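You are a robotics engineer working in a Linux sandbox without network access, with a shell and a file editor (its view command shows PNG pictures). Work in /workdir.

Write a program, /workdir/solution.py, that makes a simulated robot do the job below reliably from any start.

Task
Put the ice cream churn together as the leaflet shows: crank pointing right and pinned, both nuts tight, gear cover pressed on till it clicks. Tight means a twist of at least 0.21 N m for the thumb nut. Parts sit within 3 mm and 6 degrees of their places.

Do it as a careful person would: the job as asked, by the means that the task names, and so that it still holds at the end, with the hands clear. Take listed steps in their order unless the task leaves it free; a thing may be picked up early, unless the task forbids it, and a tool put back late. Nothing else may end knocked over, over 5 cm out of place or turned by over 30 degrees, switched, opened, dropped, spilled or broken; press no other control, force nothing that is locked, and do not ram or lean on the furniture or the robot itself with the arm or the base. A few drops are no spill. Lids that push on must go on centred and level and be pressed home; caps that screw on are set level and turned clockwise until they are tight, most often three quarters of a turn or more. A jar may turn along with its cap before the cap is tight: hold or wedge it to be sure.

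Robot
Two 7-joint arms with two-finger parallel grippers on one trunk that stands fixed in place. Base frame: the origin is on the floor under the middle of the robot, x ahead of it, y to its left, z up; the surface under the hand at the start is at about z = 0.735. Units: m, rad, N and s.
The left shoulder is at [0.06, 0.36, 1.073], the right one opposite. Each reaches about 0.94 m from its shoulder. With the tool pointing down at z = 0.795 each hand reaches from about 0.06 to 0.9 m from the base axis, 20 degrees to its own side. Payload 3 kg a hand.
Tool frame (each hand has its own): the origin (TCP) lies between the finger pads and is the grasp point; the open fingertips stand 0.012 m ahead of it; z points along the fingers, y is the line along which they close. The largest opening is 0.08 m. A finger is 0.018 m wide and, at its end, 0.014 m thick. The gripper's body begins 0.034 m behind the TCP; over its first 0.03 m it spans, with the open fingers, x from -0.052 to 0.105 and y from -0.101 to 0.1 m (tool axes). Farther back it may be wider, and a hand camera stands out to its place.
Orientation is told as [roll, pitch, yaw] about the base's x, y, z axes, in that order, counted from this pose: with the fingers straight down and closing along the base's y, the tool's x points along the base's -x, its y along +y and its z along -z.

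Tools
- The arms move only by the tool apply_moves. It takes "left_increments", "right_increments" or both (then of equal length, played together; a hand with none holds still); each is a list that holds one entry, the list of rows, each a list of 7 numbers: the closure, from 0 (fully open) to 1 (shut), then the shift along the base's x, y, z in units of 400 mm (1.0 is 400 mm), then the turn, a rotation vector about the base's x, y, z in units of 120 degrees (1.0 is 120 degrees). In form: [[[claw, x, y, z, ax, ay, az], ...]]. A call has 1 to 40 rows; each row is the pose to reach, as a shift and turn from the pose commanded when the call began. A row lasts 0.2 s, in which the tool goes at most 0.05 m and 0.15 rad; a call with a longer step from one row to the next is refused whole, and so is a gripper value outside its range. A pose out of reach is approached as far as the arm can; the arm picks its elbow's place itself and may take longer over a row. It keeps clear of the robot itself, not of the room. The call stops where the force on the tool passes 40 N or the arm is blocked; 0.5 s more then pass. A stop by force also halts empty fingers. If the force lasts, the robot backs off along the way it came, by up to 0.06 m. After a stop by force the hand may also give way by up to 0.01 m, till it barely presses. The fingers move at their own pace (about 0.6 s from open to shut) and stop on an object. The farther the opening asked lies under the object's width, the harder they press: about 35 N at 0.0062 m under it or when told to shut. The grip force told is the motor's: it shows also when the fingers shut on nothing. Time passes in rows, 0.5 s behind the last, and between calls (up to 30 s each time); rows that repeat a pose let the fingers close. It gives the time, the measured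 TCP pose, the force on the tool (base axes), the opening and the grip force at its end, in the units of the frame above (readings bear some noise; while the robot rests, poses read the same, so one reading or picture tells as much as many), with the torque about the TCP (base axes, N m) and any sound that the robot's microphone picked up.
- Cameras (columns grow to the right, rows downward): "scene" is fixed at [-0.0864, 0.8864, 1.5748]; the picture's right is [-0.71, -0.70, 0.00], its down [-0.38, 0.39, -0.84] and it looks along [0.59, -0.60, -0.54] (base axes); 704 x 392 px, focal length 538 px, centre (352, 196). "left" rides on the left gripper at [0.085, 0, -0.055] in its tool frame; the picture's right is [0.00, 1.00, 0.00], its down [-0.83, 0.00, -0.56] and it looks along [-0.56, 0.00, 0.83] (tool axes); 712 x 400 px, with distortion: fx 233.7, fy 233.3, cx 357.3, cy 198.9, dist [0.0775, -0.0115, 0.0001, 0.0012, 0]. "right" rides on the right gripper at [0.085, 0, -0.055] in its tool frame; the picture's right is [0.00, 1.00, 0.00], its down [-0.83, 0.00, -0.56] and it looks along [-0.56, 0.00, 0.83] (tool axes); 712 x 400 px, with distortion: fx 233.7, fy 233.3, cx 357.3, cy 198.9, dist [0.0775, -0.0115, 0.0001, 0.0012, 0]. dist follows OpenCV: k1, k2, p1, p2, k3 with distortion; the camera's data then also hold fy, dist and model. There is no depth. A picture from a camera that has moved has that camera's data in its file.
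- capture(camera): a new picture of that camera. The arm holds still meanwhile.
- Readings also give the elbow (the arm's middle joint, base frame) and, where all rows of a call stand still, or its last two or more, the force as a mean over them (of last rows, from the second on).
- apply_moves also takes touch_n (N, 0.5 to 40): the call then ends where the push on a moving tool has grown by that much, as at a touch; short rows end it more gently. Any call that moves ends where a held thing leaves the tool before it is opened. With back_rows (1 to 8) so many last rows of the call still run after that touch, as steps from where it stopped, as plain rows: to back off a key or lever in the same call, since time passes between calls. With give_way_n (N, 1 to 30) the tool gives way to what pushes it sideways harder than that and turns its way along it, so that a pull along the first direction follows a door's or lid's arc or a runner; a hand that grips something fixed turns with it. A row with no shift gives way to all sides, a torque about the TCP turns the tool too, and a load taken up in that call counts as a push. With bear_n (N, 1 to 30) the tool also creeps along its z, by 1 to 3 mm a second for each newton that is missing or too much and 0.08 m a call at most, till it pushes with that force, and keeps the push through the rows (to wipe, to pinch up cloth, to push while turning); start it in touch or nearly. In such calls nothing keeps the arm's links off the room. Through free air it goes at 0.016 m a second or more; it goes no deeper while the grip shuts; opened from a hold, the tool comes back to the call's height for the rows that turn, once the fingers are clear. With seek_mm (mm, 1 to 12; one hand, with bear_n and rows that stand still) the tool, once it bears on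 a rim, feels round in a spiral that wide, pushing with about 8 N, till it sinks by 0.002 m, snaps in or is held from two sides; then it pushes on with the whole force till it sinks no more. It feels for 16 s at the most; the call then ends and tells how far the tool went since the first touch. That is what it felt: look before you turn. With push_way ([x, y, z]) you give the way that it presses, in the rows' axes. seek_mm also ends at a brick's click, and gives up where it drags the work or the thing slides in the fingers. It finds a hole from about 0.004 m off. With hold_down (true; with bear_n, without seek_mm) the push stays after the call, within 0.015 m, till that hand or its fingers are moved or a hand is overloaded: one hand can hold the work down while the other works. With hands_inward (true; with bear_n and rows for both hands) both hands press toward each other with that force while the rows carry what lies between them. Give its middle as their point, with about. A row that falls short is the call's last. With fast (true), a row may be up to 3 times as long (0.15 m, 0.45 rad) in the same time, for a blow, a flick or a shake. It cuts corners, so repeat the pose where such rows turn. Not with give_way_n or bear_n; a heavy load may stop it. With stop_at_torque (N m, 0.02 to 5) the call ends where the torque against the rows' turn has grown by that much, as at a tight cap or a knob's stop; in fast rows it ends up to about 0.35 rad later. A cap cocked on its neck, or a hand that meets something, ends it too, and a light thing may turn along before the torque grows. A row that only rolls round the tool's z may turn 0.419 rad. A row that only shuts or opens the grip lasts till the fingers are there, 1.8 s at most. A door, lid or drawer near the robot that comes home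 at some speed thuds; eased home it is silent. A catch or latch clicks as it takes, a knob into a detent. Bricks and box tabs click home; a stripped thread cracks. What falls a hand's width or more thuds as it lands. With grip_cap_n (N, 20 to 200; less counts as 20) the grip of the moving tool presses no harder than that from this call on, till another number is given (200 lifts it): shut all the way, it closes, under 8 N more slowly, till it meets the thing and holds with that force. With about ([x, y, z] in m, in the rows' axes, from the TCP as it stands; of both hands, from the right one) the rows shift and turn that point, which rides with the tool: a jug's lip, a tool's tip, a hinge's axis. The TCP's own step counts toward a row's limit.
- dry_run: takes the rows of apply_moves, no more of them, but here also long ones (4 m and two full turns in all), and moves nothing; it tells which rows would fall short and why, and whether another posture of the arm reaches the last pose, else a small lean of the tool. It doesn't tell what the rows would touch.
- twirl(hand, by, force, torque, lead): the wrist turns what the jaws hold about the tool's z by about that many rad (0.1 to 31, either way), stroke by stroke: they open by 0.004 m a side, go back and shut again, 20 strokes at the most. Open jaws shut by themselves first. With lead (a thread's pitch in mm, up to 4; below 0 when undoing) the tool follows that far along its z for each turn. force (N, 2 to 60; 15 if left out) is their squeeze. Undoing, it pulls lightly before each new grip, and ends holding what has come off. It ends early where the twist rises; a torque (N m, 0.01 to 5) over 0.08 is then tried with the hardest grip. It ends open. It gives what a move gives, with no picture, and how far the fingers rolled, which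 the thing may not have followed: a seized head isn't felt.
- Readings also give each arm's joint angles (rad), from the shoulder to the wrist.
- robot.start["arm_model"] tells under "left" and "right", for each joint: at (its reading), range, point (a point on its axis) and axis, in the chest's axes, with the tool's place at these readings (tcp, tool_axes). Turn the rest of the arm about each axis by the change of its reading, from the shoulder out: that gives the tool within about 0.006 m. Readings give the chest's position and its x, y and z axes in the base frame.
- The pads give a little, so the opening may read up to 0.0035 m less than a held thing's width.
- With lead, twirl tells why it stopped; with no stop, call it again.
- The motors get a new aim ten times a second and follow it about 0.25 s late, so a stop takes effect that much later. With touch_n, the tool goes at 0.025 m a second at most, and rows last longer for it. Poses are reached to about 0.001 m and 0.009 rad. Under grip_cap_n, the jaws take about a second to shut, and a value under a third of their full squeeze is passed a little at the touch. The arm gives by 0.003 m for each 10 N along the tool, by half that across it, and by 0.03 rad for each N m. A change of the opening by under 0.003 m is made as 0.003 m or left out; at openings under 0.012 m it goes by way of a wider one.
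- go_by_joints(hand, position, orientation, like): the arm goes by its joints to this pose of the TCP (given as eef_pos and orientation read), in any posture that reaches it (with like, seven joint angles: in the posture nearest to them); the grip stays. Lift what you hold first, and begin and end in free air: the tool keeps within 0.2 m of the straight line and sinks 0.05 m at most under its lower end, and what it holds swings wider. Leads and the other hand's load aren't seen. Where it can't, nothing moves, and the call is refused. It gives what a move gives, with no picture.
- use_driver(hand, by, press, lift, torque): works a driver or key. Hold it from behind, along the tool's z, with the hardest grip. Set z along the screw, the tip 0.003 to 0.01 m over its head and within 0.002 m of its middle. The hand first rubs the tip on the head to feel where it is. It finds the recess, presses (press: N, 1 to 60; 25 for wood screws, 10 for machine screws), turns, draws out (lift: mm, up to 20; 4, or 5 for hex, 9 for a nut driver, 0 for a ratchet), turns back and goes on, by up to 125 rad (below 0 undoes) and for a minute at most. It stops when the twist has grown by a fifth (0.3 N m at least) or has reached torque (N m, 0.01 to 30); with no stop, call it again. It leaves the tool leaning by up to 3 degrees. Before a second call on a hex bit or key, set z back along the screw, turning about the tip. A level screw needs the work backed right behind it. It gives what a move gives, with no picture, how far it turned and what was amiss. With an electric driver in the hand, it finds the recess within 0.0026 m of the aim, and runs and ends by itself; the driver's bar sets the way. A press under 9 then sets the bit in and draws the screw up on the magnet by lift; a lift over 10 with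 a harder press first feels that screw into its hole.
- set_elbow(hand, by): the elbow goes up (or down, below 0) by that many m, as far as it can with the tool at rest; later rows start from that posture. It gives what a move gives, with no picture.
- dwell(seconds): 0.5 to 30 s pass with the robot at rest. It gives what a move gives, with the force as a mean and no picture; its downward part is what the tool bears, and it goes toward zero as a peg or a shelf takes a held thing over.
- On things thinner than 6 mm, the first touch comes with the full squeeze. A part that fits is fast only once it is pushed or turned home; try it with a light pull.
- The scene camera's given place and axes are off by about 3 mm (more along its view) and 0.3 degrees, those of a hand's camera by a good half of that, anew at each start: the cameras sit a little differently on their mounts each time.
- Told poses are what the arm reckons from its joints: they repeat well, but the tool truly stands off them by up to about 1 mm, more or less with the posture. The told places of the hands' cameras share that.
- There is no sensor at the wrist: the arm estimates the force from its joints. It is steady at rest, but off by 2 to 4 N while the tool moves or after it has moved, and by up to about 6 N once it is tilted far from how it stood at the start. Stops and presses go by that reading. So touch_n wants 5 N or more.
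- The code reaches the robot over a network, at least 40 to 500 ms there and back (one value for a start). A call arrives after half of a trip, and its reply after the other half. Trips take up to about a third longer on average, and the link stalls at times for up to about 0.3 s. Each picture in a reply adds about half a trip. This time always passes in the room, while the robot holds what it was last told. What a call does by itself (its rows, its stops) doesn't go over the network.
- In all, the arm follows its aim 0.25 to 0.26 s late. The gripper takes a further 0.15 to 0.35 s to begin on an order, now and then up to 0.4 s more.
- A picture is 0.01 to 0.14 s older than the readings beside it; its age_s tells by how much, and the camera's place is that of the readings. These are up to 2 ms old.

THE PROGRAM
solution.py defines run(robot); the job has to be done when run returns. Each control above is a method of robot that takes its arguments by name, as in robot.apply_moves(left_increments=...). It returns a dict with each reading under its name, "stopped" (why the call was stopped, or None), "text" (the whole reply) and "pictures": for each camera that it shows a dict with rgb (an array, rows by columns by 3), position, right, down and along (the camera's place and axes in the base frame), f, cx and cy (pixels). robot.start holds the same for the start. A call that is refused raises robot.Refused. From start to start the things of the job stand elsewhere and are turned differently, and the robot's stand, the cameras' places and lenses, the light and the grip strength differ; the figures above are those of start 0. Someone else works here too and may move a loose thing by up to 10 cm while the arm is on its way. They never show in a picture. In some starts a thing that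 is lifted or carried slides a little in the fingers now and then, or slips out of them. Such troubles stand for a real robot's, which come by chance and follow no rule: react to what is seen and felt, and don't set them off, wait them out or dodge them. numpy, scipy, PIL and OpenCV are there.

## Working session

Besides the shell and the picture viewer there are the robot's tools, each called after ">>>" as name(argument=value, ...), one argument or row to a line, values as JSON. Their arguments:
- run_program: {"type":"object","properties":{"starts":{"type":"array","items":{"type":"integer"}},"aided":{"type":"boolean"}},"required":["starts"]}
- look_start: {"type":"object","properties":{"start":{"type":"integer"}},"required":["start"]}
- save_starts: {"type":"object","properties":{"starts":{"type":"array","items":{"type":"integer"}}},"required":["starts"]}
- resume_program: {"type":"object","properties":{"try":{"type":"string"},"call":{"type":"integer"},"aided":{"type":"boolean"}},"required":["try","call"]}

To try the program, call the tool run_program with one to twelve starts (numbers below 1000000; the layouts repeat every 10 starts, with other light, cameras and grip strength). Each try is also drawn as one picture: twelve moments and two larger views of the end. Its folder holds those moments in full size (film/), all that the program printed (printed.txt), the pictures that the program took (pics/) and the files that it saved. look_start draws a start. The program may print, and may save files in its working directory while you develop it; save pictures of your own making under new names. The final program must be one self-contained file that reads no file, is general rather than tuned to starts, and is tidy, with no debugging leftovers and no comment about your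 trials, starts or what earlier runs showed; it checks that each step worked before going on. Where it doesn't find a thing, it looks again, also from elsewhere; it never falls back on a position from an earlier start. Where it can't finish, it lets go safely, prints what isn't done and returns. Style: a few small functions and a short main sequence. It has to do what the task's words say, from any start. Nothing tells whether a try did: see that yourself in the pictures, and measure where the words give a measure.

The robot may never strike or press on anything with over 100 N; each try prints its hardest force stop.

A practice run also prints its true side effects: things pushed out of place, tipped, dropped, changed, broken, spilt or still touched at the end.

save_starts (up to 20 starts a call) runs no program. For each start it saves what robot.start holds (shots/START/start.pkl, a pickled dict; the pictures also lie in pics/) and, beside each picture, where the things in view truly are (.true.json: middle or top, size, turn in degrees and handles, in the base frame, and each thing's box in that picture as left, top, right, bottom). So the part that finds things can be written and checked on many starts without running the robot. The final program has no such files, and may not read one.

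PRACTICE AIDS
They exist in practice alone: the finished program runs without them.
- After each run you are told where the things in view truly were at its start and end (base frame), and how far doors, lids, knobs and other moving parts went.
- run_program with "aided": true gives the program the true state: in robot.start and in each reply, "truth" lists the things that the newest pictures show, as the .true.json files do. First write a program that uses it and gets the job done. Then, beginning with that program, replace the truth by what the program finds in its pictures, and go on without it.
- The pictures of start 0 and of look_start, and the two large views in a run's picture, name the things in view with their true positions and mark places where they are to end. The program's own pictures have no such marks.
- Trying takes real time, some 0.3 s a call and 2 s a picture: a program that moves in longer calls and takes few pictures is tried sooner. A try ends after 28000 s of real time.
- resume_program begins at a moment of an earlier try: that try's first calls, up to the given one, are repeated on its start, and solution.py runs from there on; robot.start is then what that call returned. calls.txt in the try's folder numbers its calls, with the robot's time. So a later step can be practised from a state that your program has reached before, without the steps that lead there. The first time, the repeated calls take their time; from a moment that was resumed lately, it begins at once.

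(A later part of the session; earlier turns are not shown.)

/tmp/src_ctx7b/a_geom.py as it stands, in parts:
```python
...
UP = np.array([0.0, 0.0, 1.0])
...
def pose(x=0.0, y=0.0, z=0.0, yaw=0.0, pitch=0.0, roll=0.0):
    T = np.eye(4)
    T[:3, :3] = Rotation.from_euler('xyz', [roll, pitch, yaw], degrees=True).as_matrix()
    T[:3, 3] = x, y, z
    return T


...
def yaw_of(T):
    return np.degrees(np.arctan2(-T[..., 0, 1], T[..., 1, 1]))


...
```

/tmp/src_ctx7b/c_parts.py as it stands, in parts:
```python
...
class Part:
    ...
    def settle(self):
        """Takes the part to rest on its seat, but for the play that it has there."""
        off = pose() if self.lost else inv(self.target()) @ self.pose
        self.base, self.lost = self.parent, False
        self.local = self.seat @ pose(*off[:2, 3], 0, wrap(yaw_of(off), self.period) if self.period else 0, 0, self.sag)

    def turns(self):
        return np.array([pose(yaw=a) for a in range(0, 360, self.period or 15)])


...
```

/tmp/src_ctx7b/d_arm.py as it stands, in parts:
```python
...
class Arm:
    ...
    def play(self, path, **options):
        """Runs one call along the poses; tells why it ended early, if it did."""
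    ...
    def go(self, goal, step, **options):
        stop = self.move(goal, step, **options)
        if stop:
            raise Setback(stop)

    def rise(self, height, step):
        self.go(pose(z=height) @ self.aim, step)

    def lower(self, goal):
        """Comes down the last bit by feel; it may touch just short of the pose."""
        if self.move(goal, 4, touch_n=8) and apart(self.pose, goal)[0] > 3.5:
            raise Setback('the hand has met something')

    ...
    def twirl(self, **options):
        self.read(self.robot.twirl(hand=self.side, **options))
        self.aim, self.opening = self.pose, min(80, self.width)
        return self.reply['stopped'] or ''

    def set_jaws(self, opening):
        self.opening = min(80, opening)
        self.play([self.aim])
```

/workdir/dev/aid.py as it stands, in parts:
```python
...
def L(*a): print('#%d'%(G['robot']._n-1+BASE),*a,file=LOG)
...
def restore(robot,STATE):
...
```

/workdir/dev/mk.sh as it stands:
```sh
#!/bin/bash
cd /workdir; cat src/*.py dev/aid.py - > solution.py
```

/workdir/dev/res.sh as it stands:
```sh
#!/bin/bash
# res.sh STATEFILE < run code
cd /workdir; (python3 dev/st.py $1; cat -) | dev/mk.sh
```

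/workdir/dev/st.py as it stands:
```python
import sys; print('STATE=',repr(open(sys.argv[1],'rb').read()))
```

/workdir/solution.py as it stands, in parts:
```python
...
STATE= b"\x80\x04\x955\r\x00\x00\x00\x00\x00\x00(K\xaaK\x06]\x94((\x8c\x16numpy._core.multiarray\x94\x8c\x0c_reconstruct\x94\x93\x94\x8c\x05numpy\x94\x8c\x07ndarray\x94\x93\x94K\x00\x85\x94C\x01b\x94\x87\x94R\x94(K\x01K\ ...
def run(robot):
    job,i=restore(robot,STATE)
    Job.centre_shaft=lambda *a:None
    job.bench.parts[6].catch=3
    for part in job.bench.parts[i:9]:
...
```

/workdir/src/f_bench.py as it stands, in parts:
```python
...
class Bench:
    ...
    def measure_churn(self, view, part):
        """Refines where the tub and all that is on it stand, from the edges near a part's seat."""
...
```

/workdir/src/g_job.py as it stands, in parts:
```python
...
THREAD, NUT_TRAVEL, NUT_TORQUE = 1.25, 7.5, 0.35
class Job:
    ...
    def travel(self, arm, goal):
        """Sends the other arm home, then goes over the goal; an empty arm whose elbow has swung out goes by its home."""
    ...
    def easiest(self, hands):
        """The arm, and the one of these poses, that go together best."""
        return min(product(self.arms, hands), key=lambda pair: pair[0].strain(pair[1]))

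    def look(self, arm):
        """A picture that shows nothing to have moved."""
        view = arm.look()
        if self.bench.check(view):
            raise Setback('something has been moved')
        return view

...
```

```bash
cd /workdir; cut -c1-190 runs/045_start3/log.txt | grep -v "churn d" | head -90
```

```text
#170 ===== frame t=351 cpu 6
#170 take frame right (884.6 -142.4 753.0 -175.4 30.0 -0.0) -> (686.8 82.1 880.9 177.7 30.0 0.0) cpu 11
#176   meas frame q0.67 d (1.1 1.5 0.0 0.2) true-est (-2.8 -2.1 -0.3) yaw 0 tilt 0/0
#179   meas frame q0.62 d (-0.4 -0.3 0.0 0.1) true-est (-2.4 -1.7 -0.3) yaw 0 tilt 0/0
#183   took w22.0
#187   held frame q0.54 d (0.2 -0.3 -0.2 0.1 -0.1 -0.0) true-est (-2.9 -0.7 0.4) yaw 0 tilt 0/0
#189     r (687.1 83.1 883.2 177.8 30.3 0.2) F (-0.3 3.2 0.1) w22.0 TOUCH 
#190   in frame (0.3 0.0 2.0 0.1 -0.9 0.3)
#194 COCKED 3.3 true-est (-2.6 -1.2 -0.1) yaw 0 tilt 4/3
#199   held frame q0.54 d (-0.2 -0.5 0.1 -0.1 0.1 -0.0) true-est (-2.1 0.1 -0.1) yaw 0 tilt 0/0
#201     r (688.7 84.2 885.2 177.8 28.2 0.1) F (1.8 1.7 -3.0) w21.7 TOUCH 
#202   in frame (0.7 0.0 1.9 -0.0 -1.5 0.2)
#206 COCKED 4.2 true-est (-1.9 -0.9 0.0) yaw 0 tilt 4/4
#211   held frame q0.63 d (0.3 0.2 -0.1 -0.1 0.0 -0.0) true-est (-1.8 -1.3 0.2) yaw 0 tilt 0/0
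#213     r (690.8 82.6 902.7 178.8 25.5 0.9) F (-0.1 3.9 -0.8) w21.7 TOUCH 
#214   BEAR 8 moved (-0.1 1.0 -5.6)
#218   held frame q0.66 d (0.2 0.2 -0.1 0.3 0.6 0.6) true-est (-2.4 -0.4 0.9) yaw 0 tilt 0/0
#220     r (689.7 83.6 902.4 177.1 24.4 0.5) F (-0.4 2.3 -0.2) w21.7 TOUCH 
#221   BEAR 8 moved (0.1 0.1 -8.4)
#222   BEAR 8 moved (0.2 0.3 -8.7)
#223   in frame (0.3 -0.3 1.0 -0.3 -2.6 -1.2)
#227 COCKED 4.1 true-est (-2.5 -0.5 0.0) yaw 0 tilt 4/4
#232   held frame q0.56 d (-0.2 -0.1 -0.1 0.1 0.1 0.0) true-est (-2.6 -1.1 0.3) yaw 0 tilt 0/0
#234     r (691.5 85.1 904.4 178.0 23.3 0.6) F (-0.7 2.7 -2.1) w21.7 TOUCH 
#238   held frame q0.57 d (-0.1 0.0 -0.0 -0.0 0.1 -0.0) true-est (-2.2 -0.8 -0.0) yaw -0 tilt 1/1
#240     r (691.5 82.6 885.7 178.0 23.2 0.7) F (0.6 1.3 -1.7) w21.7 TOUCH 
#241   BEAR 8 moved (-0.8 0.3 -2.0)
#241   in frame (0.8 -0.7 1.1 0.1 -3.1 -0.1)
#245   level 0.2 true-est (-2.1 -0.8 -0.3) yaw 0 tilt 0/0
#245   meas frame q0.65 d (0.0 -0.0 -0.0 -0.0) true-est (-2.1 -0.7 -0.3) yaw 0 tilt 0/0
#245 ===== nut t=493 cpu 16
#245 take nut left (573.7 191.2 750.0 -17.2 0.0 0.0) -> (732.7 178.5 893.5 -17.3 0.0 0.0) cpu 18
#250   meas nut q0.73 d (0.5 -0.2 0.0 -0.0) true-est (0.8 -0.4 -0.0) yaw 0 tilt 0/0
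#253   meas nut q0.62 d (0.3 0.1 0.0 -0.0) true-est (1.0 -0.3 -0.0) yaw 0 tilt 0/0
#257   took w27.0
#261   held nut q0.61 d (0.0 -0.0 -0.1 0.0 0.1 -0.0) true-est (0.4 0.5 0.1) yaw 0 tilt 0/0
#263     l (731.2 177.0 897.2 -17.2 -0.2 -0.3) F (-0.2 0.0 0.4) w26.7 TOUCH 
#264   BEAR 8 moved (-0.9 0.5 -3.3)
#265   in nut (1.1 -0.2 0.1 0.4 0.6 -0.1)
#269   meas nut q0.59 d (-0.2 0.0 0.0 0.0) true-est (0.4 0.6 -0.5) yaw 0 tilt 0/0
#272   meas nut q0.56 d (0.0 0.0 0.1 0.0) true-est (0.7 0.7 -0.6) yaw 0 tilt 0/0
#274     l (730.6 176.8 893.3 124.0 -0.4 -0.5) F (-0.9 -3.6 2.3) w41.8  {'fingers rolled': 19.548, 'strokes': 7}
#278   meas nut q0.62 d (-0.0 -0.0 -1.1 0.0) true-est (-0.5 0.9 1.4) yaw 0 tilt 0/0
#280     l (730.8 177.0 887.6 134.0 0.4 -0.2) F (-0.3 -0.4 1.7) w42.8  {'fingers rolled': 19.373, 'strokes': 7}
#284   meas nut q0.63 d (-0.0 0.0 -1.1 0.0) true-est (-0.6 0.7 1.1) yaw 0 tilt 0/0
#286     l (731.5 177.0 886.3 -26.6 -0.2 -0.1) F (-0.1 -1.8 2.3) w42.8 the twist at the wrist rose to the torque ask {'fingers rolled': 0.209, 'strokes': 2}
#287 ===== nut t=708 cpu 20
#287 take nut left (675.9 550.4 750.0 17.3 0.0 0.0) -> (725.6 -16.6 893.5 -31.8 0.0 0.0) cpu 22
#289   meas nut q0.72 d (0.1 0.1 0.0 -0.0) true-est (0.0 0.7 -0.0) yaw 0 tilt 0/0
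#292   meas nut q0.64 d (-0.2 -0.2 0.0 -0.0) true-est (0.2 0.5 -0.0) yaw 0 tilt 0/0
#296   took w26.7
#300   held nut q0.62 d (-0.1 0.0 -0.3 0.0 0.1 0.0) true-est (0.0 -0.3 -0.4) yaw 0 tilt 0/0
#302     l (723.6 -16.1 897.0 -32.1 -0.2 -0.2) F (-1.3 -0.2 3.6) w26.7 TOUCH 
#306   held nut q0.63 d (0.1 0.0 -0.1 0.0 0.1 0.0) true-est (0.9 0.5 0.2) yaw 0 tilt 0/0
#308     l (722.8 -16.4 896.6 -32.5 -0.1 0.0) F (-1.9 -0.5 2.2) w26.7 TOUCH 
#309   BEAR 8 moved (-0.5 0.0 -3.0)
#310   in nut (0.5 -0.9 -0.1 -0.1 -0.0 -0.2)
#314   OFFSET (0.4 0.2 4.0)
#314   meas nut q0.55 d (-0.3 0.0 0.0 -0.0) true-est (1.1 0.6 -0.5) yaw 0 tilt 0/0
#318   meas nut q0.50 d (-0.0 0.0 0.2 0.0) true-est (1.2 0.2 -0.8) yaw 0 tilt 0/0
#320     r (723.6 -15.5 891.2 -79.9 0.7 -0.2) F (0.2 0.8 0.6) w41.8  {'fingers rolled': 17.628, 'strokes': 7}
#323   meas nut q0.49 d (-0.1 0.1 -0.5 -0.0) true-est (0.2 -0.1 0.3) yaw 0 tilt 0/0
#325     r (723.5 -15.9 888.1 -80.1 0.0 -0.5) F (1.4 1.6 0.1) w42.5  {'fingers rolled': 17.628, 'strokes': 7}
#328   meas nut q0.48 d (-0.0 0.0 0.1 0.0) true-est (0.2 0.3 0.7) yaw 0 tilt 0/0
#330     r (724.0 -15.8 888.2 47.6 0.0 0.1) F (0.8 0.6 0.5) w42.8 the twist at the wrist rose to the torque ask {'fingers rolled': 3.752, 'strokes': 4}
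```

```bash
cd /workdir; ls runs/045_start3/state_*; tail -12 runs/045_start3/calls.txt; sed -n 1,3p runs/045_start3/calls.txt; tail -5 runs/045_start3/log.txt | cut -c1-200
```

```text
runs/045_start3/state_170.pkl
runs/045_start3/state_245.pkl
runs/045_start3/state_287.pkl
322 830.7 s apply_moves
323 830.8 s capture
324 833.4 s apply_moves
325 897.7 s twirl
326 899.1 s apply_moves
327 902.9 s apply_moves
328 902.9 s capture
329 905.8 s apply_moves
330 933.5 s twirl
331 934.9 s apply_moves
332 935.6 s apply_moves
333 939.9 s apply_moves
1 2.2 s apply_moves
2 4.2 s apply_moves
3 4.3 s capture
#323   meas nut q0.49 d (-0.1 0.1 -0.5 -0.0) true-est (0.2 -0.1 0.3) yaw 0 tilt 0/0
#325     r (723.5 -15.9 888.1 -80.1 0.0 -0.5) F (1.4 1.6 0.1) w42.5  {'fingers rolled': 17.628, 'strokes': 7}
#328   churn d (-0.2 -0.4 0.2) true-est (-0.8 -0.9 -0.2) yaw 1
#328   meas nut q0.48 d (-0.0 0.0 0.1 0.0) true-est (0.2 0.3 0.7) yaw 0 tilt 0/0
#330     r (724.0 -15.8 888.2 47.6 0.0 0.1) F (0.8 0.6 0.5) w42.8 the twist at the wrist rose to the torque ask {'fingers rolled': 3.752, 'strokes': 4}
```

```bash
cd /workdir; bash dev/res.sh runs/045_start3/state_287.pkl <<'EOF'
def run(robot):
    job,i=restore(robot,STATE)
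    n2=job.bench.parts[8]; n2.lost=True; n2.settle(); n2.local=pose(z=-NUT_TRAVEL)@n2.seat
    for a in job.arms: a.aim=a.pose=a.home; a.look()
    def yaw(arm,nut):
        arm.look(); ts=[t for t in LAST['truth'] if t['name']=='thumb nut']; t=min(ts,key=lambda t:np.linalg.norm(np.array(t['centre'])*1000-nut.middle)); tub=[u for u in LAST['truth'] if u['name']=='churn tub'][0]
        return t['yaw']-tub['yaw']
    for nut in job.bench.parts[7:9]:
        arm,H=job.easiest(pose(*nut.pose[:3,3]+17*UP)@nut.turns()); arm.opening=43
        job.travel(arm,H); arm.go(pose(z=30)@H,8); v=arm.look(); job.bench.measure_churn(v,nut); L('yaw before',yaw(arm,nut))
        H=pose(*nut.pose[:3,3]+17*UP,yaw_of(H)); arm.lower(H)
        for cap in (20,200):
            arm.opening=0; arm.play([arm.aim]*8,grip_cap_n=cap); arm.play([arm.aim]*4)
            tq=[]
            for k in range(6):
                G_=arm.aim@pose(yaw=-7); arm.play([G_]*8); tq.append(arm.reply[arm.side+'_torque'][2])
            L('grip',cap,arm.reply[arm.side+'_grasp_force'],tq,'after',yaw(arm,nut)); arm.set_jaws(43); arm.go(H,4)
        for k in range(2):
            s=arm.twirl(by=6,lead=THREAD,torque=0.8,force=60); L('twirl',s,arm.reply['text'][-300:].replace('\n',' '),yaw(arm,nut)); arm.rise(30,8); arm.go(pose(z=30)@H,8); arm.lower(H)
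        arm.rise(30,8)
EOF

```

```text
(no output)
```

>>> resume_program(
  try="045_start3",
  call=333,
  aided=true,
)

```text
start 3: the program ran to its end; ended at 1175 s after 82 calls; force stops 0; side effects: none; picture: runs/046_start3/film.png
truly, at the start (base frame, m): churn tub middle [0.811, 0.107, 0.809], turned -87.0 degrees; cream can middle [0.849, 0.307, 0.784], turned -103.0 degrees; churn dasher middle [0.838, 0.414, 0.799], turned -94.0 degrees; can lid middle [0.733, 0.304, 0.746], turned -111.0 degrees; freezer pack middle [0.752, 0.45, 0.79], turned -101.0 degrees; freezer pack middle [0.608, 0.426, 0.79], turned -87.0 degrees; gear frame middle [0.894, -0.142, 0.745], turned -85.0 degrees; drive gear middle [0.707, -0.264, 0.748], turned -77.0 degrees; churn crank middle [0.723, -0.138, 0.747], turned -108.0 degrees; crank pin middle [0.625, -0.065, 0.753], turned -90.0 degrees; thumb nut middle [0.574, 0.191, 0.744], turned -96.0 degrees; thumb nut middle [0.68, 0.179, 0.744], turned -118.0 degrees; gear cover middle [0.6, -0.22, 0.747], turned -59.0 degrees
truly, at the end (base frame, m): churn tub middle [0.726, 0.081, 0.809], turned -94.0 degrees; cream can middle [0.727, 0.081, 0.798], turned -121.0 degrees; churn dasher middle [0.728, 0.082, 0.817], turned -94.0 degrees; can lid middle [0.728, 0.081, 0.851], turned -75.0 degrees; freezer pack middle [0.676, 0.085, 0.804], turned 90.0 degrees; freezer pack middle [0.777, 0.078, 0.804], turned -94.0 degrees; gear frame middle [0.695, 0.083, 0.875], turned -94.0 degrees; drive gear middle [0.707, -0.264, 0.748], turned -77.0 degrees; churn crank middle [0.723, -0.138, 0.747], turned -108.0 degrees; crank pin middle [0.625, -0.065, 0.753], turned -90.0 degrees; thumb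 nut middle [0.574, 0.191, 0.744], turned -93.0 degrees; thumb nut middle [0.719, -0.016, 0.88], turned -108.0 degrees; gear cover middle [0.6, -0.22, 0.747], turned -59.0 degrees; leaflet middle [1.101, 0.041, 0.868], turned -90.0 degrees
```

```bash
cd /workdir; cut -c1-420 runs/046_start3/log.txt | head -40; sed -n '168,174p;186,194p' runs/046_start3/calls.txt | tr '\n' ';'; echo; sed -n '168,174p;186,194p' runs/045_start3/calls.txt | tr '\n' ';'
```

```text
#288   OFFSET (-0.3 0.6 9.1)
#293   churn d (-0.3 0.3 -0.5) true-est (-0.5 1.0 -0.2) yaw 0
#294 yaw before 24.0
#304 grip 20 20.7 [0.18, 0.11, 0.16, 0.0, 0.05, 0.25] after 24.0
#315 grip 200 41.6 [0.1, 0.05, 0.08, 0.13, 0.18, -0.01] after 25.0
#318     l (730.0 178.4 888.8 -178.7 0.0 0.1) F (0.1 -1.9 1.6) w14.3  {'fingers rolled': 6.004, 'strokes': 3}
#319 twirl  .11] right_gripper_width: 0.0418 right_grasp_force: 0.1 right_joint angles: [0.0, -0.408, -0.105, 2.524, 0.003, 1.011, 0.199] right_elbow: [0.01, -0.3691, 1.396] chest position: [-0.0001, -0.0001, 1.073] chest axes: [[1.0, 0.0, 0.0], [0.0, 1.0, 0.0], [0.0, 0.0, 1.0]] fingers rolled: 6.004 strokes: 3 25.0
#324     l (730.4 179.7 887.6 -178.7 0.0 0.1) F (-1.3 -0.9 2.2) w14.3  {'fingers rolled': 6.004, 'strokes': 3}
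#325 twirl  .01] right_gripper_width: 0.0418 right_grasp_force: 0.0 right_joint angles: [0.0, -0.408, -0.105, 2.524, 0.003, 1.011, 0.199] right_elbow: [0.01, -0.3691, 1.396] chest position: [-0.0001, -0.0001, 1.073] chest axes: [[1.0, 0.0, 0.0], [0.0, 1.0, 0.0], [0.0, 0.0, 1.0]] fingers rolled: 6.004 strokes: 3 25.0
#334   churn d (-0.3 2.3 -0.5) true-est (-0.2 -0.4 -0.2) yaw 1
#335 yaw before 25.0
#345 grip 20 21.1 [-0.1, -0.02, -0.01, 0.11, 0.12, -0.08] after 22.0
#356 grip 200 41.3 [0.03, -0.01, 0.06, 0.09, 0.03, 0.15] after 6.0
#359     r (722.6 -13.8 888.2 47.1 -0.1 -0.5) F (-0.4 1.3 0.8) w42.5  {'fingers rolled': 6.004, 'strokes': 4}
#360 twirl  right_gripper_width: 0.0425 right_grasp_force: 0.0 right_joint angles: [0.347, 0.836, 0.192, 1.297, -0.176, 1.021, -0.253] right_elbow: [0.3261, -0.2471, 1.2249] chest position: [-0.0001, -0.0001, 1.073] chest axes: [[1.0, 0.0, 0.0], [0.0, 1.0, 0.0], [0.0, 0.0, 1.0]] fingers rolled: 6.004 strokes: 4 -7.0
#364     r (719.5 -15.0 888.2 46.9 0.6 0.0) F (-0.6 2.5 -0.3) w42.2  {'fingers rolled': 6.004, 'strokes': 4}
#365 twirl   right_gripper_width: 0.0422 right_grasp_force: 0.1 right_joint angles: [0.347, 0.831, 0.19, 1.302, -0.168, 1.033, -0.255] right_elbow: [0.3259, -0.2469, 1.2261] chest position: [-0.0001, -0.0001, 1.073] chest axes: [[1.0, 0.0, 0.0], [0.0, 1.0, 0.0], [0.0, 0.0, 1.0]] fingers rolled: 6.004 strokes: 4 -14.0
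168 350.0 s apply_moves;169 351.4 s apply_moves;170 351.4 s capture;171 363.5 s apply_moves;172 366.9 s apply_moves;173 370.1 s apply_moves;174 374.2 s apply_moves;186 394.1 s apply_moves;187 394.2 s capture;188 396.2 s apply_moves;189 401.1 s apply_moves;190 403.8 s apply_moves;191 404.6 s apply_moves;192 406.2 s apply_moves;193 407.6 s apply_moves;194 407.7 s capture;
168 350.0 s apply_moves;169 351.4 s apply_moves;170 351.4 s capture;171 363.5 s apply_moves;172 366.9 s apply_moves;173 370.1 s apply_moves;174 374.2 s apply_moves;186 393.7 s apply_moves;187 393.8 s capture;188 395.9 s apply_moves;189 400.7 s apply_moves;190 403.3 s apply_moves;191 404.2 s apply_moves;192 405.9 s apply_moves;193 407.3 s apply_moves;194 407.4 s capture;
```

View /workdir/runs/046_start3/film.png

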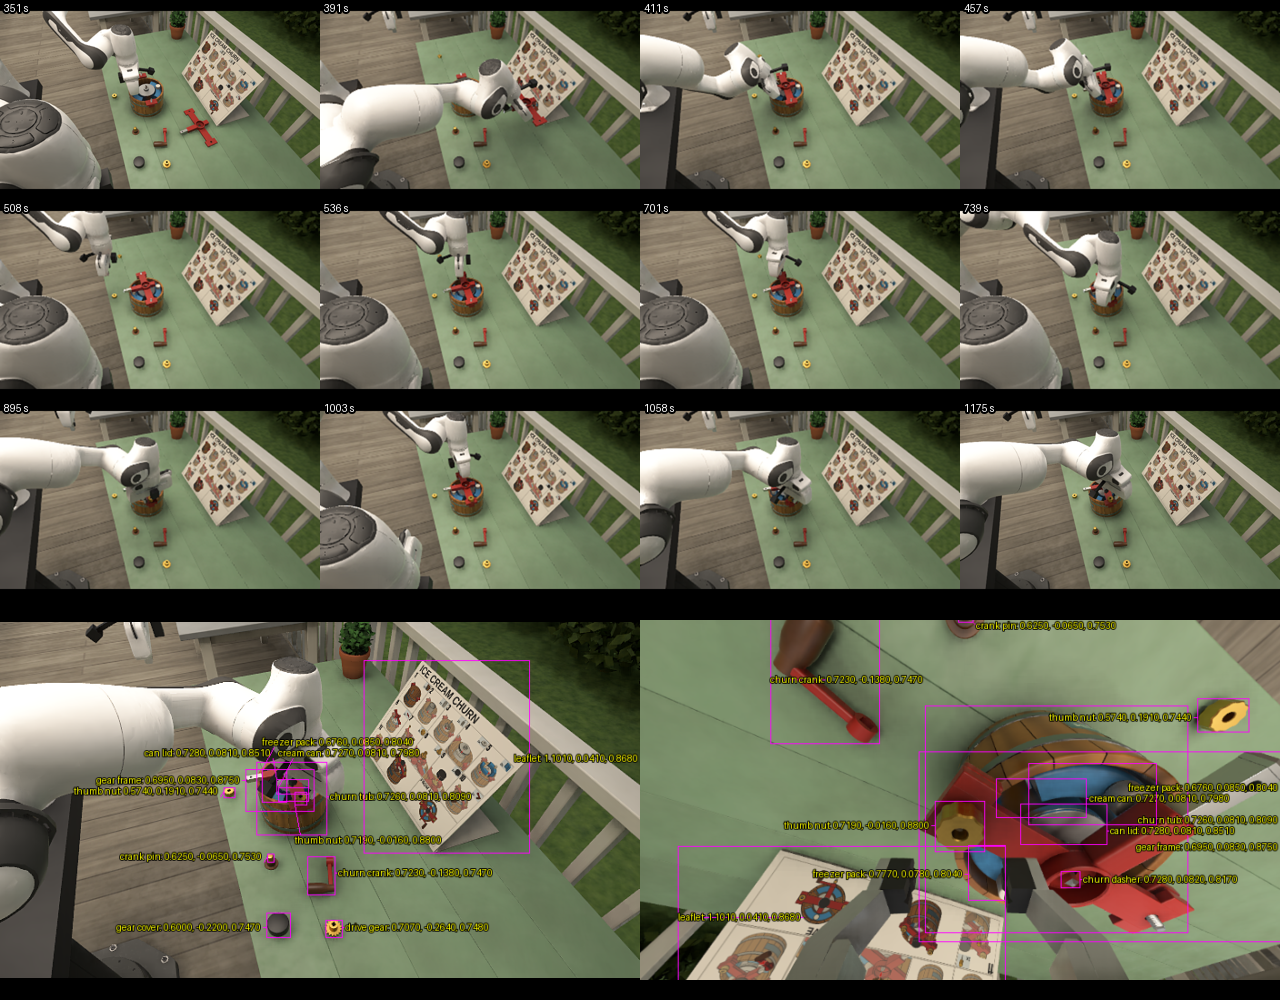

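```bash
cd /workdir; rm -rf /tmp/src_ctx8a; cp -r src /tmp/src_ctx8a; bash dev/mk.sh </dev/null; df -h /workdir | tail -1
```

```text
/dev/vda        252G  2.2G   79G   3% /
```

>>> run_program(
  starts=[50,51,52,53,54,55,56,57,58,59],
  aided=true,
)

```text
start 50: the program ran to its end; ended at 1010 s after 347 calls; force stops 0; side effects: none; picture: runs/047_start50/film.png
truly, at the start (base frame, m): churn tub middle [0.758, 0.097, 0.809], turned -91.0 degrees; cream can middle [0.848, 0.311, 0.784], turned -89.0 degrees; churn dasher middle [0.842, 0.416, 0.799], turned -92.0 degrees; can lid middle [0.733, 0.288, 0.746], turned -98.0 degrees; freezer pack middle [0.764, 0.411, 0.79], turned -91.0 degrees; freezer pack middle [0.691, 0.479, 0.79], turned -79.0 degrees; gear frame middle [0.888, -0.18, 0.745], turned -83.0 degrees; drive gear middle [0.749, -0.131, 0.748], turned -114.0 degrees; churn crank middle [0.679, -0.13, 0.747], turned -90.0 degrees; crank pin middle [0.625, -0.065, 0.753], turned -90.0 degrees; thumb nut middle [0.584, 0.264, 0.744], turned -58.0 degrees; thumb nut middle [0.608, 0.167, 0.744], turned -79.0 degrees; gear cover middle [0.714, -0.258, 0.747], turned -123.0 degrees
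truly, at the end (base frame, m): churn tub middle [0.722, 0.089, 0.809], turned -86.0 degrees; cream can middle [0.722, 0.088, 0.798], turned -98.0 degrees; churn dasher middle [0.722, 0.088, 0.817], turned -86.0 degrees; can lid middle [0.723, 0.088, 0.851], turned -164.0 degrees; freezer pack middle [0.672, 0.084, 0.804], turned 94.0 degrees; freezer pack middle [0.771, 0.093, 0.804], turned -86.0 degrees; gear frame middle [0.69, 0.086, 0.873], turned -86.0 degrees; drive gear middle [0.721, 0.088, 0.884], turned -176.0 degrees; churn crank middle [0.622, 0.046, 0.873], turned -86.0 degrees; crank pin middle [0.625, 0.082, 0.88], turned -116.0 degrees; thumb nut middle [0.715, 0.185, 0.88], turned -73.0 degrees; thumb nut middle [0.729, -0.008, 0.88], turned -90.0 degrees; gear cover middle [0.722, 0.088, 0.892], turned -91.0 degrees

start 51: the program ran to its end; ended at 1233 s after 357 calls; force stops 0; side effects: none; picture: runs/047_start51/film.png
truly, at the start (base frame, m): churn tub middle [0.803, 0.095, 0.809], turned -94.0 degrees; cream can middle [0.873, 0.312, 0.784], turned -98.0 degrees; churn dasher middle [0.848, 0.432, 0.799], turned -117.0 degrees; can lid middle [0.719, 0.303, 0.746], turned -73.0 degrees; freezer pack middle [0.723, 0.439, 0.79], turned -95.0 degrees; freezer pack middle [0.605, 0.427, 0.79], turned -92.0 degrees; gear frame middle [0.873, -0.204, 0.745], turned -87.0 degrees; drive gear middle [0.719, -0.26, 0.748], turned -81.0 degrees; churn crank middle [0.719, -0.149, 0.747], turned -70.0 degrees; crank pin middle [0.625, -0.065, 0.753], turned -90.0 degrees; thumb nut middle [0.62, 0.324, 0.744], turned -102.0 degrees; thumb nut middle [0.588, 0.141, 0.744], turned -73.0 degrees; gear cover middle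 [0.652, -0.286, 0.747], turned -57.0 degrees
truly, at the end (base frame, m): churn tub middle [0.724, 0.081, 0.809], turned -92.0 degrees; cream can middle [0.724, 0.08, 0.798], turned -158.0 degrees; churn dasher middle [0.724, 0.08, 0.817], turned -93.0 degrees; can lid middle [0.724, 0.08, 0.851], turned -55.0 degrees; freezer pack middle [0.674, 0.082, 0.804], turned 88.0 degrees; freezer pack middle [0.773, 0.079, 0.804], turned -92.0 degrees; gear frame middle [0.692, 0.082, 0.873], turned -92.0 degrees; drive gear middle [0.723, 0.08, 0.884], turned -92.0 degrees; churn crank middle [0.62, 0.05, 0.873], turned -92.0 degrees; crank pin middle [0.627, 0.085, 0.88], turned -121.0 degrees; thumb nut middle [0.728, 0.177, 0.88], turned -136.0 degrees; thumb nut middle [0.72, -0.016, 0.88], turned -105.0 degrees; gear cover middle [0.724, 0.081, 0.892], turned -16.0 degrees
gear: the gear does not lie as planned

start 52: the program ran to its end; ended at 1265 s after 492 calls; force stops 0; side effects: none; picture: runs/047_start52/film.png
truly, at the start (base frame, m): churn tub middle [0.826, 0.109, 0.809], turned -95.0 degrees; cream can middle [0.848, 0.301, 0.784], turned -90.0 degrees; churn dasher middle [0.842, 0.451, 0.799], turned -92.0 degrees; can lid middle [0.745, 0.285, 0.746], turned -90.0 degrees; freezer pack middle [0.762, 0.405, 0.79], turned -92.0 degrees; freezer pack middle [0.68, 0.405, 0.79], turned -91.0 degrees; gear frame middle [0.872, -0.189, 0.745], turned -72.0 degrees; drive gear middle [0.716, -0.272, 0.748], turned -94.0 degrees; churn crank middle [0.677, -0.15, 0.747], turned -107.0 degrees; crank pin middle [0.625, -0.065, 0.753], turned -90.0 degrees; thumb nut middle [0.589, 0.329, 0.744], turned -111.0 degrees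; thumb nut middle [0.642, 0.127, 0.744], turned -63.0 degrees; gear cover middle [0.641, -0.278, 0.747], turned -60.0 degrees
truly, at the end (base frame, m): churn tub middle [0.725, 0.083, 0.809], turned -90.0 degrees; cream can middle [0.726, 0.083, 0.798], turned -132.0 degrees; churn dasher middle [0.726, 0.083, 0.817], turned -90.0 degrees; can lid middle [0.726, 0.084, 0.851], turned -25.0 degrees; freezer pack middle [0.89, 0.522, 0.758], turned -81.0 degrees; freezer pack middle [0.776, 0.084, 0.804], turned -89.0 degrees; gear frame middle [0.872, -0.189, 0.745], turned -72.0 degrees; drive gear middle [0.716, -0.272, 0.748], turned -94.0 degrees; churn crank middle [0.677, -0.15, 0.747], turned -107.0 degrees; crank pin middle [0.625, -0.065, 0.753], turned -90.0 degrees; thumb nut middle [0.589, 0.329, 0.744], turned -111.0 degrees; thumb nut middle [0.627, 0.225, 0.744], turned -34.0 degrees; gear cover middle [0.641, -0.278, 0.747], turned -60.0 degrees
lid: stopped in row 5 (left hand): the held thing left the tool; the commanded pose is now the measured one
Not done: pack, frame, nut, nut, gear, cover, crank, pin

start 53: the program crashed; ended at 708 s after 325 calls; force stops 0; side effects: none; picture: runs/047_start53/film.png
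truly, at the start (base frame, m): churn tub middle [0.811, 0.107, 0.809], turned -87.0 degrees; cream can middle [0.849, 0.307, 0.784], turned -103.0 degrees; churn dasher middle [0.838, 0.414, 0.799], turned -94.0 degrees; can lid middle [0.733, 0.304, 0.746], turned -111.0 degrees; freezer pack middle [0.752, 0.45, 0.79], turned -101.0 degrees; freezer pack middle [0.608, 0.426, 0.79], turned -87.0 degrees; gear frame middle [0.894, -0.142, 0.745], turned -85.0 degrees; drive gear middle [0.707, -0.264, 0.748], turned -77.0 degrees; churn crank middle [0.723, -0.138, 0.747], turned -108.0 degrees; crank pin middle [0.625, -0.065, 0.753], turned -90.0 degrees; thumb nut middle [0.574, 0.191, 0.744], turned -96.0 degrees; thumb nut middle [0.68, 0.179, 0.744], turned -118.0 degrees; gear cover middle [0.6, -0.22, 0.747], turned -59.0 degrees
truly, at the end (base frame, m): churn tub middle [0.727, 0.081, 0.809], turned -93.0 degrees; cream can middle [0.727, 0.081, 0.798], turned -141.0 degrees; churn dasher middle [0.838, 0.414, 0.799], turned -94.0 degrees; can lid middle [0.733, 0.304, 0.746], turned -111.0 degrees; freezer pack middle [0.752, 0.45, 0.79], turned -101.0 degrees; freezer pack middle [0.608, 0.426, 0.79], turned -87.0 degrees; gear frame middle [0.894, -0.142, 0.745], turned -85.0 degrees; drive gear middle [0.707, -0.264, 0.748], turned -77.0 degrees; churn crank middle [0.723, -0.138, 0.747], turned -108.0 degrees; crank pin middle [0.625, -0.065, 0.753], turned -90.0 degrees; thumb nut middle [0.574, 0.191, 0.744], turned -96.0 degrees; thumb nut middle [0.674, 0.552, 0.744], turned -92.0 degrees; gear cover middle [0.6, -0.22, 0.747], turned -59.0 degrees; leaflet middle [1.101, 0.041, 0.868], turned -90.0 degrees
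dasher: the dasher is not on its seat
dasher: the dasher is not on its seat
dasher: the dasher is not on its seat
dasher: the dasher is not on its seat
dev stop: the dasher is not on its seat

start 54: the program ran to its end; ended at 1600 s after 697 calls; force stops 0; side effects: none; picture: runs/047_start54/film.png
truly, at the start (base frame, m): churn tub middle [0.759, 0.11, 0.809], turned -93.0 degrees; cream can middle [0.874, 0.291, 0.784], turned -111.0 degrees; churn dasher middle [0.864, 0.406, 0.799], turned -97.0 degrees; can lid middle [0.723, 0.325, 0.746], turned -97.0 degrees; freezer pack middle [0.745, 0.451, 0.79], turned -94.0 degrees; freezer pack middle [0.641, 0.463, 0.79], turned -65.0 degrees; gear frame middle [0.86, -0.161, 0.745], turned -103.0 degrees; drive gear middle [0.706, -0.281, 0.748], turned -108.0 degrees; churn crank middle [0.621, -0.136, 0.747], turned -88.0 degrees; crank pin middle [0.625, -0.065, 0.753], turned -90.0 degrees; thumb nut middle [0.603, 0.309, 0.744], turned -89.0 degrees; thumb nut middle [0.602, 0.237, 0.744], turned -81.0 degrees; gear cover middle [0.62, -0.256, 0.747], turned -70.0 degrees
truly, at the end (base frame, m): churn tub middle [0.751, -0.006, 0.809], turned -86.0 degrees; cream can middle [0.75, -0.006, 0.798], turned -119.0 degrees; churn dasher middle [0.749, -0.005, 0.817], turned -86.0 degrees; can lid middle [0.749, -0.006, 0.851], turned 171.0 degrees; freezer pack middle [0.851, 0.268, 0.758], turned -66.0 degrees; freezer pack middle [0.8, -0.001, 0.804], turned -86.0 degrees; gear frame middle [0.86, -0.161, 0.745], turned -103.0 degrees; drive gear middle [0.706, -0.281, 0.748], turned -108.0 degrees; churn crank middle [0.621, -0.136, 0.747], turned -88.0 degrees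; crank pin middle [0.625, -0.065, 0.753], turned -90.0 degrees; thumb nut middle [0.603, 0.309, 0.744], turned -89.0 degrees; thumb nut middle [0.602, 0.237, 0.744], turned -81.0 degrees; gear cover middle [0.62, -0.256, 0.747], turned -70.0 degrees
pack: stopped in row 12 (left hand): the held thing left the tool; the commanded pose is now the measured one
pack: stopped in row 4 (left hand): the held thing left the tool; the commanded pose is now the measured one
Not done: pack, frame, nut, nut, gear, cover, crank, pin

start 55: the program ran to its end; ended at 1140 s after 433 calls; force stops 0; side effects: none; picture: runs/047_start55/film.png
truly, at the start (base frame, m): churn tub middle [0.776, 0.085, 0.809], turned -92.0 degrees; cream can middle [0.859, 0.271, 0.784], turned -111.0 degrees; churn dasher middle [0.967, 0.362, 0.799], turned -79.0 degrees; can lid middle [0.73, 0.304, 0.746], turned -69.0 degrees; freezer pack middle [0.768, 0.451, 0.79], turned -91.0 degrees; freezer pack middle [0.685, 0.481, 0.79], turned -75.0 degrees; gear frame middle [0.839, -0.173, 0.745], turned -86.0 degrees; drive gear middle [0.716, -0.247, 0.748], turned -98.0 degrees; churn crank middle [0.633, -0.142, 0.747], turned -75.0 degrees; crank pin middle [0.625, -0.065, 0.753], turned -90.0 degrees; thumb nut middle [0.63, 0.305, 0.744], turned -71.0 degrees; thumb nut middle [0.633, 0.139, 0.744], turned -112.0 degrees; gear cover middle [0.611, -0.279, 0.747], turned -124.0 degrees
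truly, at the end (base frame, m): churn tub middle [0.724, 0.087, 0.809], turned -87.0 degrees; cream can middle [0.724, 0.088, 0.798], turned -140.0 degrees; churn dasher middle [0.724, 0.087, 0.817], turned -87.0 degrees; can lid middle [0.724, 0.087, 0.851], turned -43.0 degrees; freezer pack middle [0.674, 0.085, 0.804], turned 93.0 degrees; freezer pack middle [0.774, 0.09, 0.804], turned -88.0 degrees; gear frame middle [0.692, 0.085, 0.873], turned -87.0 degrees; drive gear middle [0.724, 0.087, 0.884], turned -87.0 degrees; churn crank middle [0.623, 0.046, 0.873], turned -87.0 degrees; crank pin middle [0.626, 0.081, 0.88], turned -110.0 degrees; thumb nut middle [0.719, 0.184, 0.88], turned -89.0 degrees; thumb nut middle [0.729, -0.01, 0.88], turned -150.0 degrees; gear cover middle [0.723, 0.086, 0.892], turned -96.0 degrees
frame: stopped in row 5 (right hand): the held thing left the tool; the commanded pose is now the measured one

start 56: the program ran to its end; ended at 1011 s after 383 calls; force stops 0; side effects: none; picture: runs/047_start56/film.png
truly, at the start (base frame, m): churn tub middle [0.794, 0.099, 0.809], turned -77.0 degrees; cream can middle [0.848, 0.31, 0.784], turned -78.0 degrees; churn dasher middle [0.852, 0.445, 0.799], turned -87.0 degrees; can lid middle [0.741, 0.308, 0.746], turned -86.0 degrees; freezer pack middle [0.732, 0.433, 0.79], turned -92.0 degrees; freezer pack middle [0.626, 0.418, 0.79], turned -97.0 degrees; gear frame middle [0.864, -0.181, 0.745], turned -88.0 degrees; drive gear middle [0.737, -0.299, 0.748], turned -65.0 degrees; churn crank middle [0.716, -0.099, 0.747], turned -93.0 degrees; crank pin middle [0.625, -0.065, 0.753], turned -90.0 degrees; thumb nut middle [0.578, 0.266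, 0.744], turned -108.0 degrees; thumb nut middle [0.602, 0.158, 0.744], turned -118.0 degrees; gear cover middle [0.613, -0.209, 0.747], turned -77.0 degrees
truly, at the end (base frame, m): churn tub middle [0.725, 0.079, 0.809], turned -91.0 degrees; cream can middle [0.725, 0.079, 0.798], turned -125.0 degrees; churn dasher middle [0.725, 0.08, 0.817], turned -90.0 degrees; can lid middle [0.725, 0.079, 0.851], turned -67.0 degrees; freezer pack middle [0.675, 0.081, 0.804], turned 89.0 degrees; freezer pack middle [0.775, 0.079, 0.804], turned -90.0 degrees; gear frame middle [0.694, 0.08, 0.873], turned -90.0 degrees; drive gear middle [0.725, 0.08, 0.884], turned 1.0 degrees; churn crank middle [0.623, 0.045, 0.873], turned -90.0 degrees; crank pin middle [0.629, 0.08, 0.88], turned -147.0 degrees; thumb nut middle [0.724, -0.018, 0.88], turned -145.0 degrees; thumb nut middle [0.726, 0.176, 0.88], turned -116.0 degrees; gear cover middle [0.725, 0.08, 0.892], turned -64.0 degrees
gear: the gear does not lie as planned

start 57: the program crashed; ended at 524 s after 269 calls; force stops 0; side effects: none; picture: runs/047_start57/film.png
truly, at the start (base frame, m): churn tub middle [0.791, 0.083, 0.809], turned -93.0 degrees; cream can middle [0.879, 0.286, 0.784], turned -102.0 degrees; churn dasher middle [0.865, 0.417, 0.799], turned -107.0 degrees; can lid middle [0.74, 0.284, 0.746], turned -113.0 degrees; freezer pack middle [0.742, 0.455, 0.79], turned -108.0 degrees; freezer pack middle [0.638, 0.457, 0.79], turned -103.0 degrees; gear frame middle [0.866, -0.203, 0.745], turned -87.0 degrees; drive gear middle [0.704, -0.244, 0.748], turned -90.0 degrees; churn crank middle [0.688, -0.158, 0.747], turned -86.0 degrees; crank pin middle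 [0.625, -0.065, 0.753], turned -90.0 degrees; thumb nut middle [0.649, 0.335, 0.744], turned -91.0 degrees; thumb nut middle [0.66, 0.155, 0.744], turned -56.0 degrees; gear cover middle [0.608, -0.281, 0.747], turned -97.0 degrees
truly, at the end (base frame, m): churn tub middle [0.725, 0.086, 0.809], turned -87.0 degrees; cream can middle [0.726, 0.086, 0.798], turned -144.0 degrees; churn dasher middle [0.725, 0.085, 0.817], turned -76.0 degrees; can lid middle [0.74, 0.284, 0.746], turned -113.0 degrees; freezer pack middle [0.742, 0.455, 0.79], turned -108.0 degrees; freezer pack middle [0.638, 0.457, 0.79], turned -103.0 degrees; gear frame middle [0.866, -0.203, 0.745], turned -87.0 degrees; drive gear middle [0.704, -0.244, 0.748], turned -90.0 degrees; churn crank middle [0.688, -0.158, 0.747], turned -86.0 degrees; crank pin middle [0.625, -0.065, 0.753], turned -90.0 degrees; thumb nut middle [0.649, 0.335, 0.744], turned -91.0 degrees; thumb nut middle [0.6, 0.225, 0.744], turned -35.0 degrees; gear cover middle [0.608, -0.281, 0.747], turned -97.0 degrees; leaflet middle [1.084, 0.111, 0.868], turned -84.0 degrees
dasher: stopped in row 2 (left hand): the held thing left the tool; the commanded pose is now the measured one
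dasher: stopped in row 11 (left hand): the held thing left the tool; the commanded pose is now the measured one
dasher: the dasher is not on its seat
dasher: the dasher is not on its seat
dasher: the dasher is not on its seat
dasher: the dasher is not on its seat
dev stop: the dasher is not on its seat

start 58: the program ran to its end; ended at 1122 s after 381 calls; force stops 0; side effects: none; picture: runs/047_start58/film.png
truly, at the start (base frame, m): churn tub middle [0.78, 0.097, 0.809], turned -82.0 degrees; cream can middle [0.845, 0.28, 0.784], turned -92.0 degrees; churn dasher middle [0.856, 0.41, 0.799], turned -104.0 degrees; can lid middle [0.745, 0.285, 0.746], turned -90.0 degrees; freezer pack middle [0.772, 0.439, 0.79], turned -93.0 degrees; freezer pack middle [0.644, 0.401, 0.79], turned -106.0 degrees; gear frame middle [0.861, -0.168, 0.745], turned -91.0 degrees; drive gear middle [0.74, -0.267, 0.748], turned -69.0 degrees; churn crank middle [0.686, -0.129, 0.747], turned -89.0 degrees; crank pin middle [0.625, -0.065, 0.753], turned -90.0 degrees; thumb nut middle [0.666, 0.297, 0.744], turned -86.0 degrees; thumb nut middle [0.621, 0.13, 0.744], turned -105.0 degrees; gear cover middle [0.594, -0.194, 0.747], turned -62.0 degrees; leaflet middle [1.023, 0.231, 0.868], turned -87.0 degrees
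truly, at the end (base frame, m): churn tub middle [0.726, 0.075, 0.809], turned -93.0 degrees; cream can middle [0.727, 0.075, 0.798], turned -140.0 degrees; churn dasher middle [0.727, 0.075, 0.817], turned -93.0 degrees; can lid middle [0.727, 0.075, 0.851], turned -154.0 degrees; freezer pack middle [0.677, 0.079, 0.804], turned 87.0 degrees; freezer pack middle [0.777, 0.072, 0.804], turned -93.0 degrees; gear frame middle [0.695, 0.077, 0.873], turned -93.0 degrees; drive gear middle [0.727, 0.075, 0.884], turned -3.0 degrees; churn crank middle [0.623, 0.046, 0.873], turned -93.0 degrees; crank pin middle [0.63, 0.081, 0.88], turned -105.0 degrees; thumb nut middle [0.721, -0.022, 0.88], turned -121.0 degrees; thumb nut middle [0.732, 0.172, 0.88], turned -105.0 degrees; gear cover middle [0.727, 0.075, 0.892], turned -32.0 degrees

start 59: the program ran to its end; ended at 1400 s after 431 calls; force stops 0; side effects: none; picture: runs/047_start59/film.png
truly, at the start (base frame, m): churn tub middle [0.798, 0.107, 0.809], turned -97.0 degrees; cream can middle [0.855, 0.289, 0.784], turned -94.0 degrees; churn dasher middle [0.88, 0.419, 0.799], turned -85.0 degrees; can lid middle [0.756, 0.33, 0.746], turned -89.0 degrees; freezer pack middle [0.753, 0.457, 0.79], turned -75.0 degrees; freezer pack middle [0.649, 0.415, 0.79], turned -98.0 degrees; gear frame middle [0.884, -0.192, 0.745], turned -89.0 degrees; drive gear middle [0.748, -0.294, 0.748], turned -125.0 degrees; churn crank middle [0.748, -0.08, 0.747], turned -91.0 degrees; crank pin middle [0.625, -0.065, 0.753], turned -90.0 degrees; thumb nut middle [0.679, 0.305, 0.744], turned -92.0 degrees; thumb nut middle [0.655, 0.152, 0.744], turned -70.0 degrees; gear cover middle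 [0.641, -0.28, 0.747], turned -127.0 degrees
truly, at the end (base frame, m): churn tub middle [0.723, 0.091, 0.809], turned -85.0 degrees; cream can middle [0.723, 0.091, 0.798], turned -135.0 degrees; churn dasher middle [0.723, 0.091, 0.817], turned -85.0 degrees; can lid middle [0.723, 0.091, 0.851], turned 144.0 degrees; freezer pack middle [0.674, 0.086, 0.804], turned 95.0 degrees; freezer pack middle [0.773, 0.095, 0.804], turned -85.0 degrees; gear frame middle [0.692, 0.088, 0.873], turned -86.0 degrees; drive gear middle [0.723, 0.091, 0.884], turned -86.0 degrees; churn crank middle [0.624, 0.048, 0.873], turned -85.0 degrees; crank pin middle [0.627, 0.083, 0.88], turned -143.0 degrees; thumb nut middle [0.731, -0.006, 0.88], turned -101.0 degrees; thumb nut middle [0.715, 0.187, 0.88], turned -63.0 degrees; gear cover middle [0.723, 0.09, 0.892], turned -107.0 degrees
can: the can has slipped
gear: the gear does not lie as planned
```

```bash
cd /workdir; echo == 53; awk '/===== dasher/{p=1} p' runs/047_start53/log.txt | cut -c1-170 | head -30; echo == 57; awk '/===== dasher/{p=1} p' runs/047_start57/log.txt | cut -c1-170 | head -50
```

```text
== 53
#160 ===== dasher t=362 cpu 113
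#170 find dasher wide LOST
#184 find dasher wide LOST
#185 UNTWIST right (0.9 -0.6 -0.9 2.5 -0.5 1.1 0.3)
#195   meas dasher q0.12 d (-0.6 -0.3 0.0 -1.3) true-est (111.2 335.2 -17.0) yaw 1 tilt 0/0
#195 RECOVER the dasher is not on its seat
#204 find dasher wide (839.2 412.0 798.0) yaw -94 tilt 0 
#214 find dasher near LOST
#221 UNTWIST left (2.2 0.6 -2.4 2.5 0.4 1.1 -0.5)
#228 find dasher wide LOST
#238   meas dasher q0.12 d (-1.4 1.0 0.0 1.1) true-est (111.8 333.9 -17.0) yaw -2 tilt 0/0
#238 RECOVER the dasher is not on its seat
#247 find dasher wide (839.3 411.6 798.0) yaw -3 tilt 0 
#257 find dasher near LOST
#270 find dasher wide LOST
#280   meas dasher q0.13 d (-1.4 1.9 0.0 2.2) true-est (111.8 333.1 -17.0) yaw -3 tilt 0/0
#280 RECOVER the dasher is not on its seat
#289   OFFSET (-0.6 2.4 -0.4)
#289 find dasher wide LOST
#293 UNTWIST left (0.8 -0.6 -0.8 2.5 -0.5 1.1 0.3)
#305 find dasher wide (838.3 411.6 798.0) yaw -4 tilt 0 
#315 find dasher near LOST
#325   meas dasher q0.12 d (-1.3 0.1 0.0 -0.3) true-est (111.8 334.9 -17.0) yaw -0 tilt 0/0
#325 RECOVER the dasher is not on its seat
== 57
#82 ===== dasher t=185 cpu 65
#82 take dasher left (865.4 417.7 855.0 -17.2 -12.0 0.0) -> (723.7 85.9 872.9 3.1 -12.0 0.0) cpu 77
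#85   meas dasher q0.67 d (-1.0 0.1 -0.0 0.0) true-est (-0.6 0.4 1.0) yaw 0 tilt 0/0
#88   meas dasher q0.65 d (0.1 0.1 0.0 -0.1) true-est (-0.5 0.3 1.0) yaw 0 tilt 0/0
#91    pinch w8.9 (865.6 416.9 855.2 -17.4 -12.0 0.0) F (3.1 -0.1 1.6) true-est (-0.5 0.3 1.0) yaw 0 tilt 0/0
#92   took w8.6
#94     l (847.5 374.4 1019.9 -14.8 -12.0 0.2) F (1.7 -0.7 -0.3) w0.0 the held thing left the tool {'heard': 'thud'}
#94 RECOVER stopped in row 2 (left hand): the held thing left the tool; the commanded pose is now the measured one
#107 find dasher wide (866.2 417.9 798.0) yaw -107 tilt 0 
#117 find dasher near (865.0 417.6 798.0) yaw -17 tilt 0 true-est (0.0 0.4 1.0) yaw 0 tilt 0/0
#117 take dasher left (864.4 417.8 855.0 -17.2 -12.0 0.0) -> (723.7 85.9 872.9 3.1 -12.0 0.0) cpu 89
#119   meas dasher q0.68 d (0.7 -0.2 0.0 -0.1) true-est (-0.6 0.8 1.0) yaw 0 tilt 0/0
#122   meas dasher q0.64 d (-0.1 0.2 0.0 0.0) true-est (-0.5 0.6 1.0) yaw 0 tilt 0/0
#125    pinch w8.9 (864.8 418.0 855.4 -17.3 -12.3 0.0) F (2.2 -0.2 0.8) true-est (-0.5 0.6 1.0) yaw 0 tilt 0/0
#126   took w8.9
#128     l (723.5 85.9 1019.7 3.0 -12.6 0.1) F (1.1 1.0 -0.8) w0.0 the held thing left the tool 
#128 RECOVER stopped in row 11 (left hand): the held thing left the tool; the commanded pose is now the measured one
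#140 find dasher wide LOST
#157 find dasher wide LOST
#167   meas dasher q0.41 d (1.0 -1.2 0.0 2.4) true-est (-0.3 0.1 1.0) yaw 8 tilt 0/0
#167 RECOVER the dasher is not on its seat
#176 find dasher wide LOST
#184 UNTWIST left (2.2 0.6 -2.4 2.5 0.4 1.1 -0.4)
#191 find dasher wide LOST
#201   meas dasher q0.41 d (-0.0 -0.6 0.0 5.0) true-est (0.7 -0.3 1.0) yaw 6 tilt 0/0
#201 RECOVER the dasher is not on its seat
#210 find dasher wide LOST
#224 find dasher wide LOST
#234   meas dasher q0.41 d (0.8 -0.9 0.0 2.3) true-est (-0.2 -0.1 1.0) yaw 9 tilt 0/0
#234 RECOVER the dasher is not on its seat
#243 find dasher wide LOST
#247 UNTWIST left (0.8 -0.6 -0.8 2.5 -0.5 1.1 0.3)
#259 find dasher wide LOST
#269   meas dasher q0.40 d (1.1 -1.1 0.0 2.0) true-est (-0.4 0.1 1.0) yaw 9 tilt 0/0
#269 RECOVER the dasher is not on its seat
```

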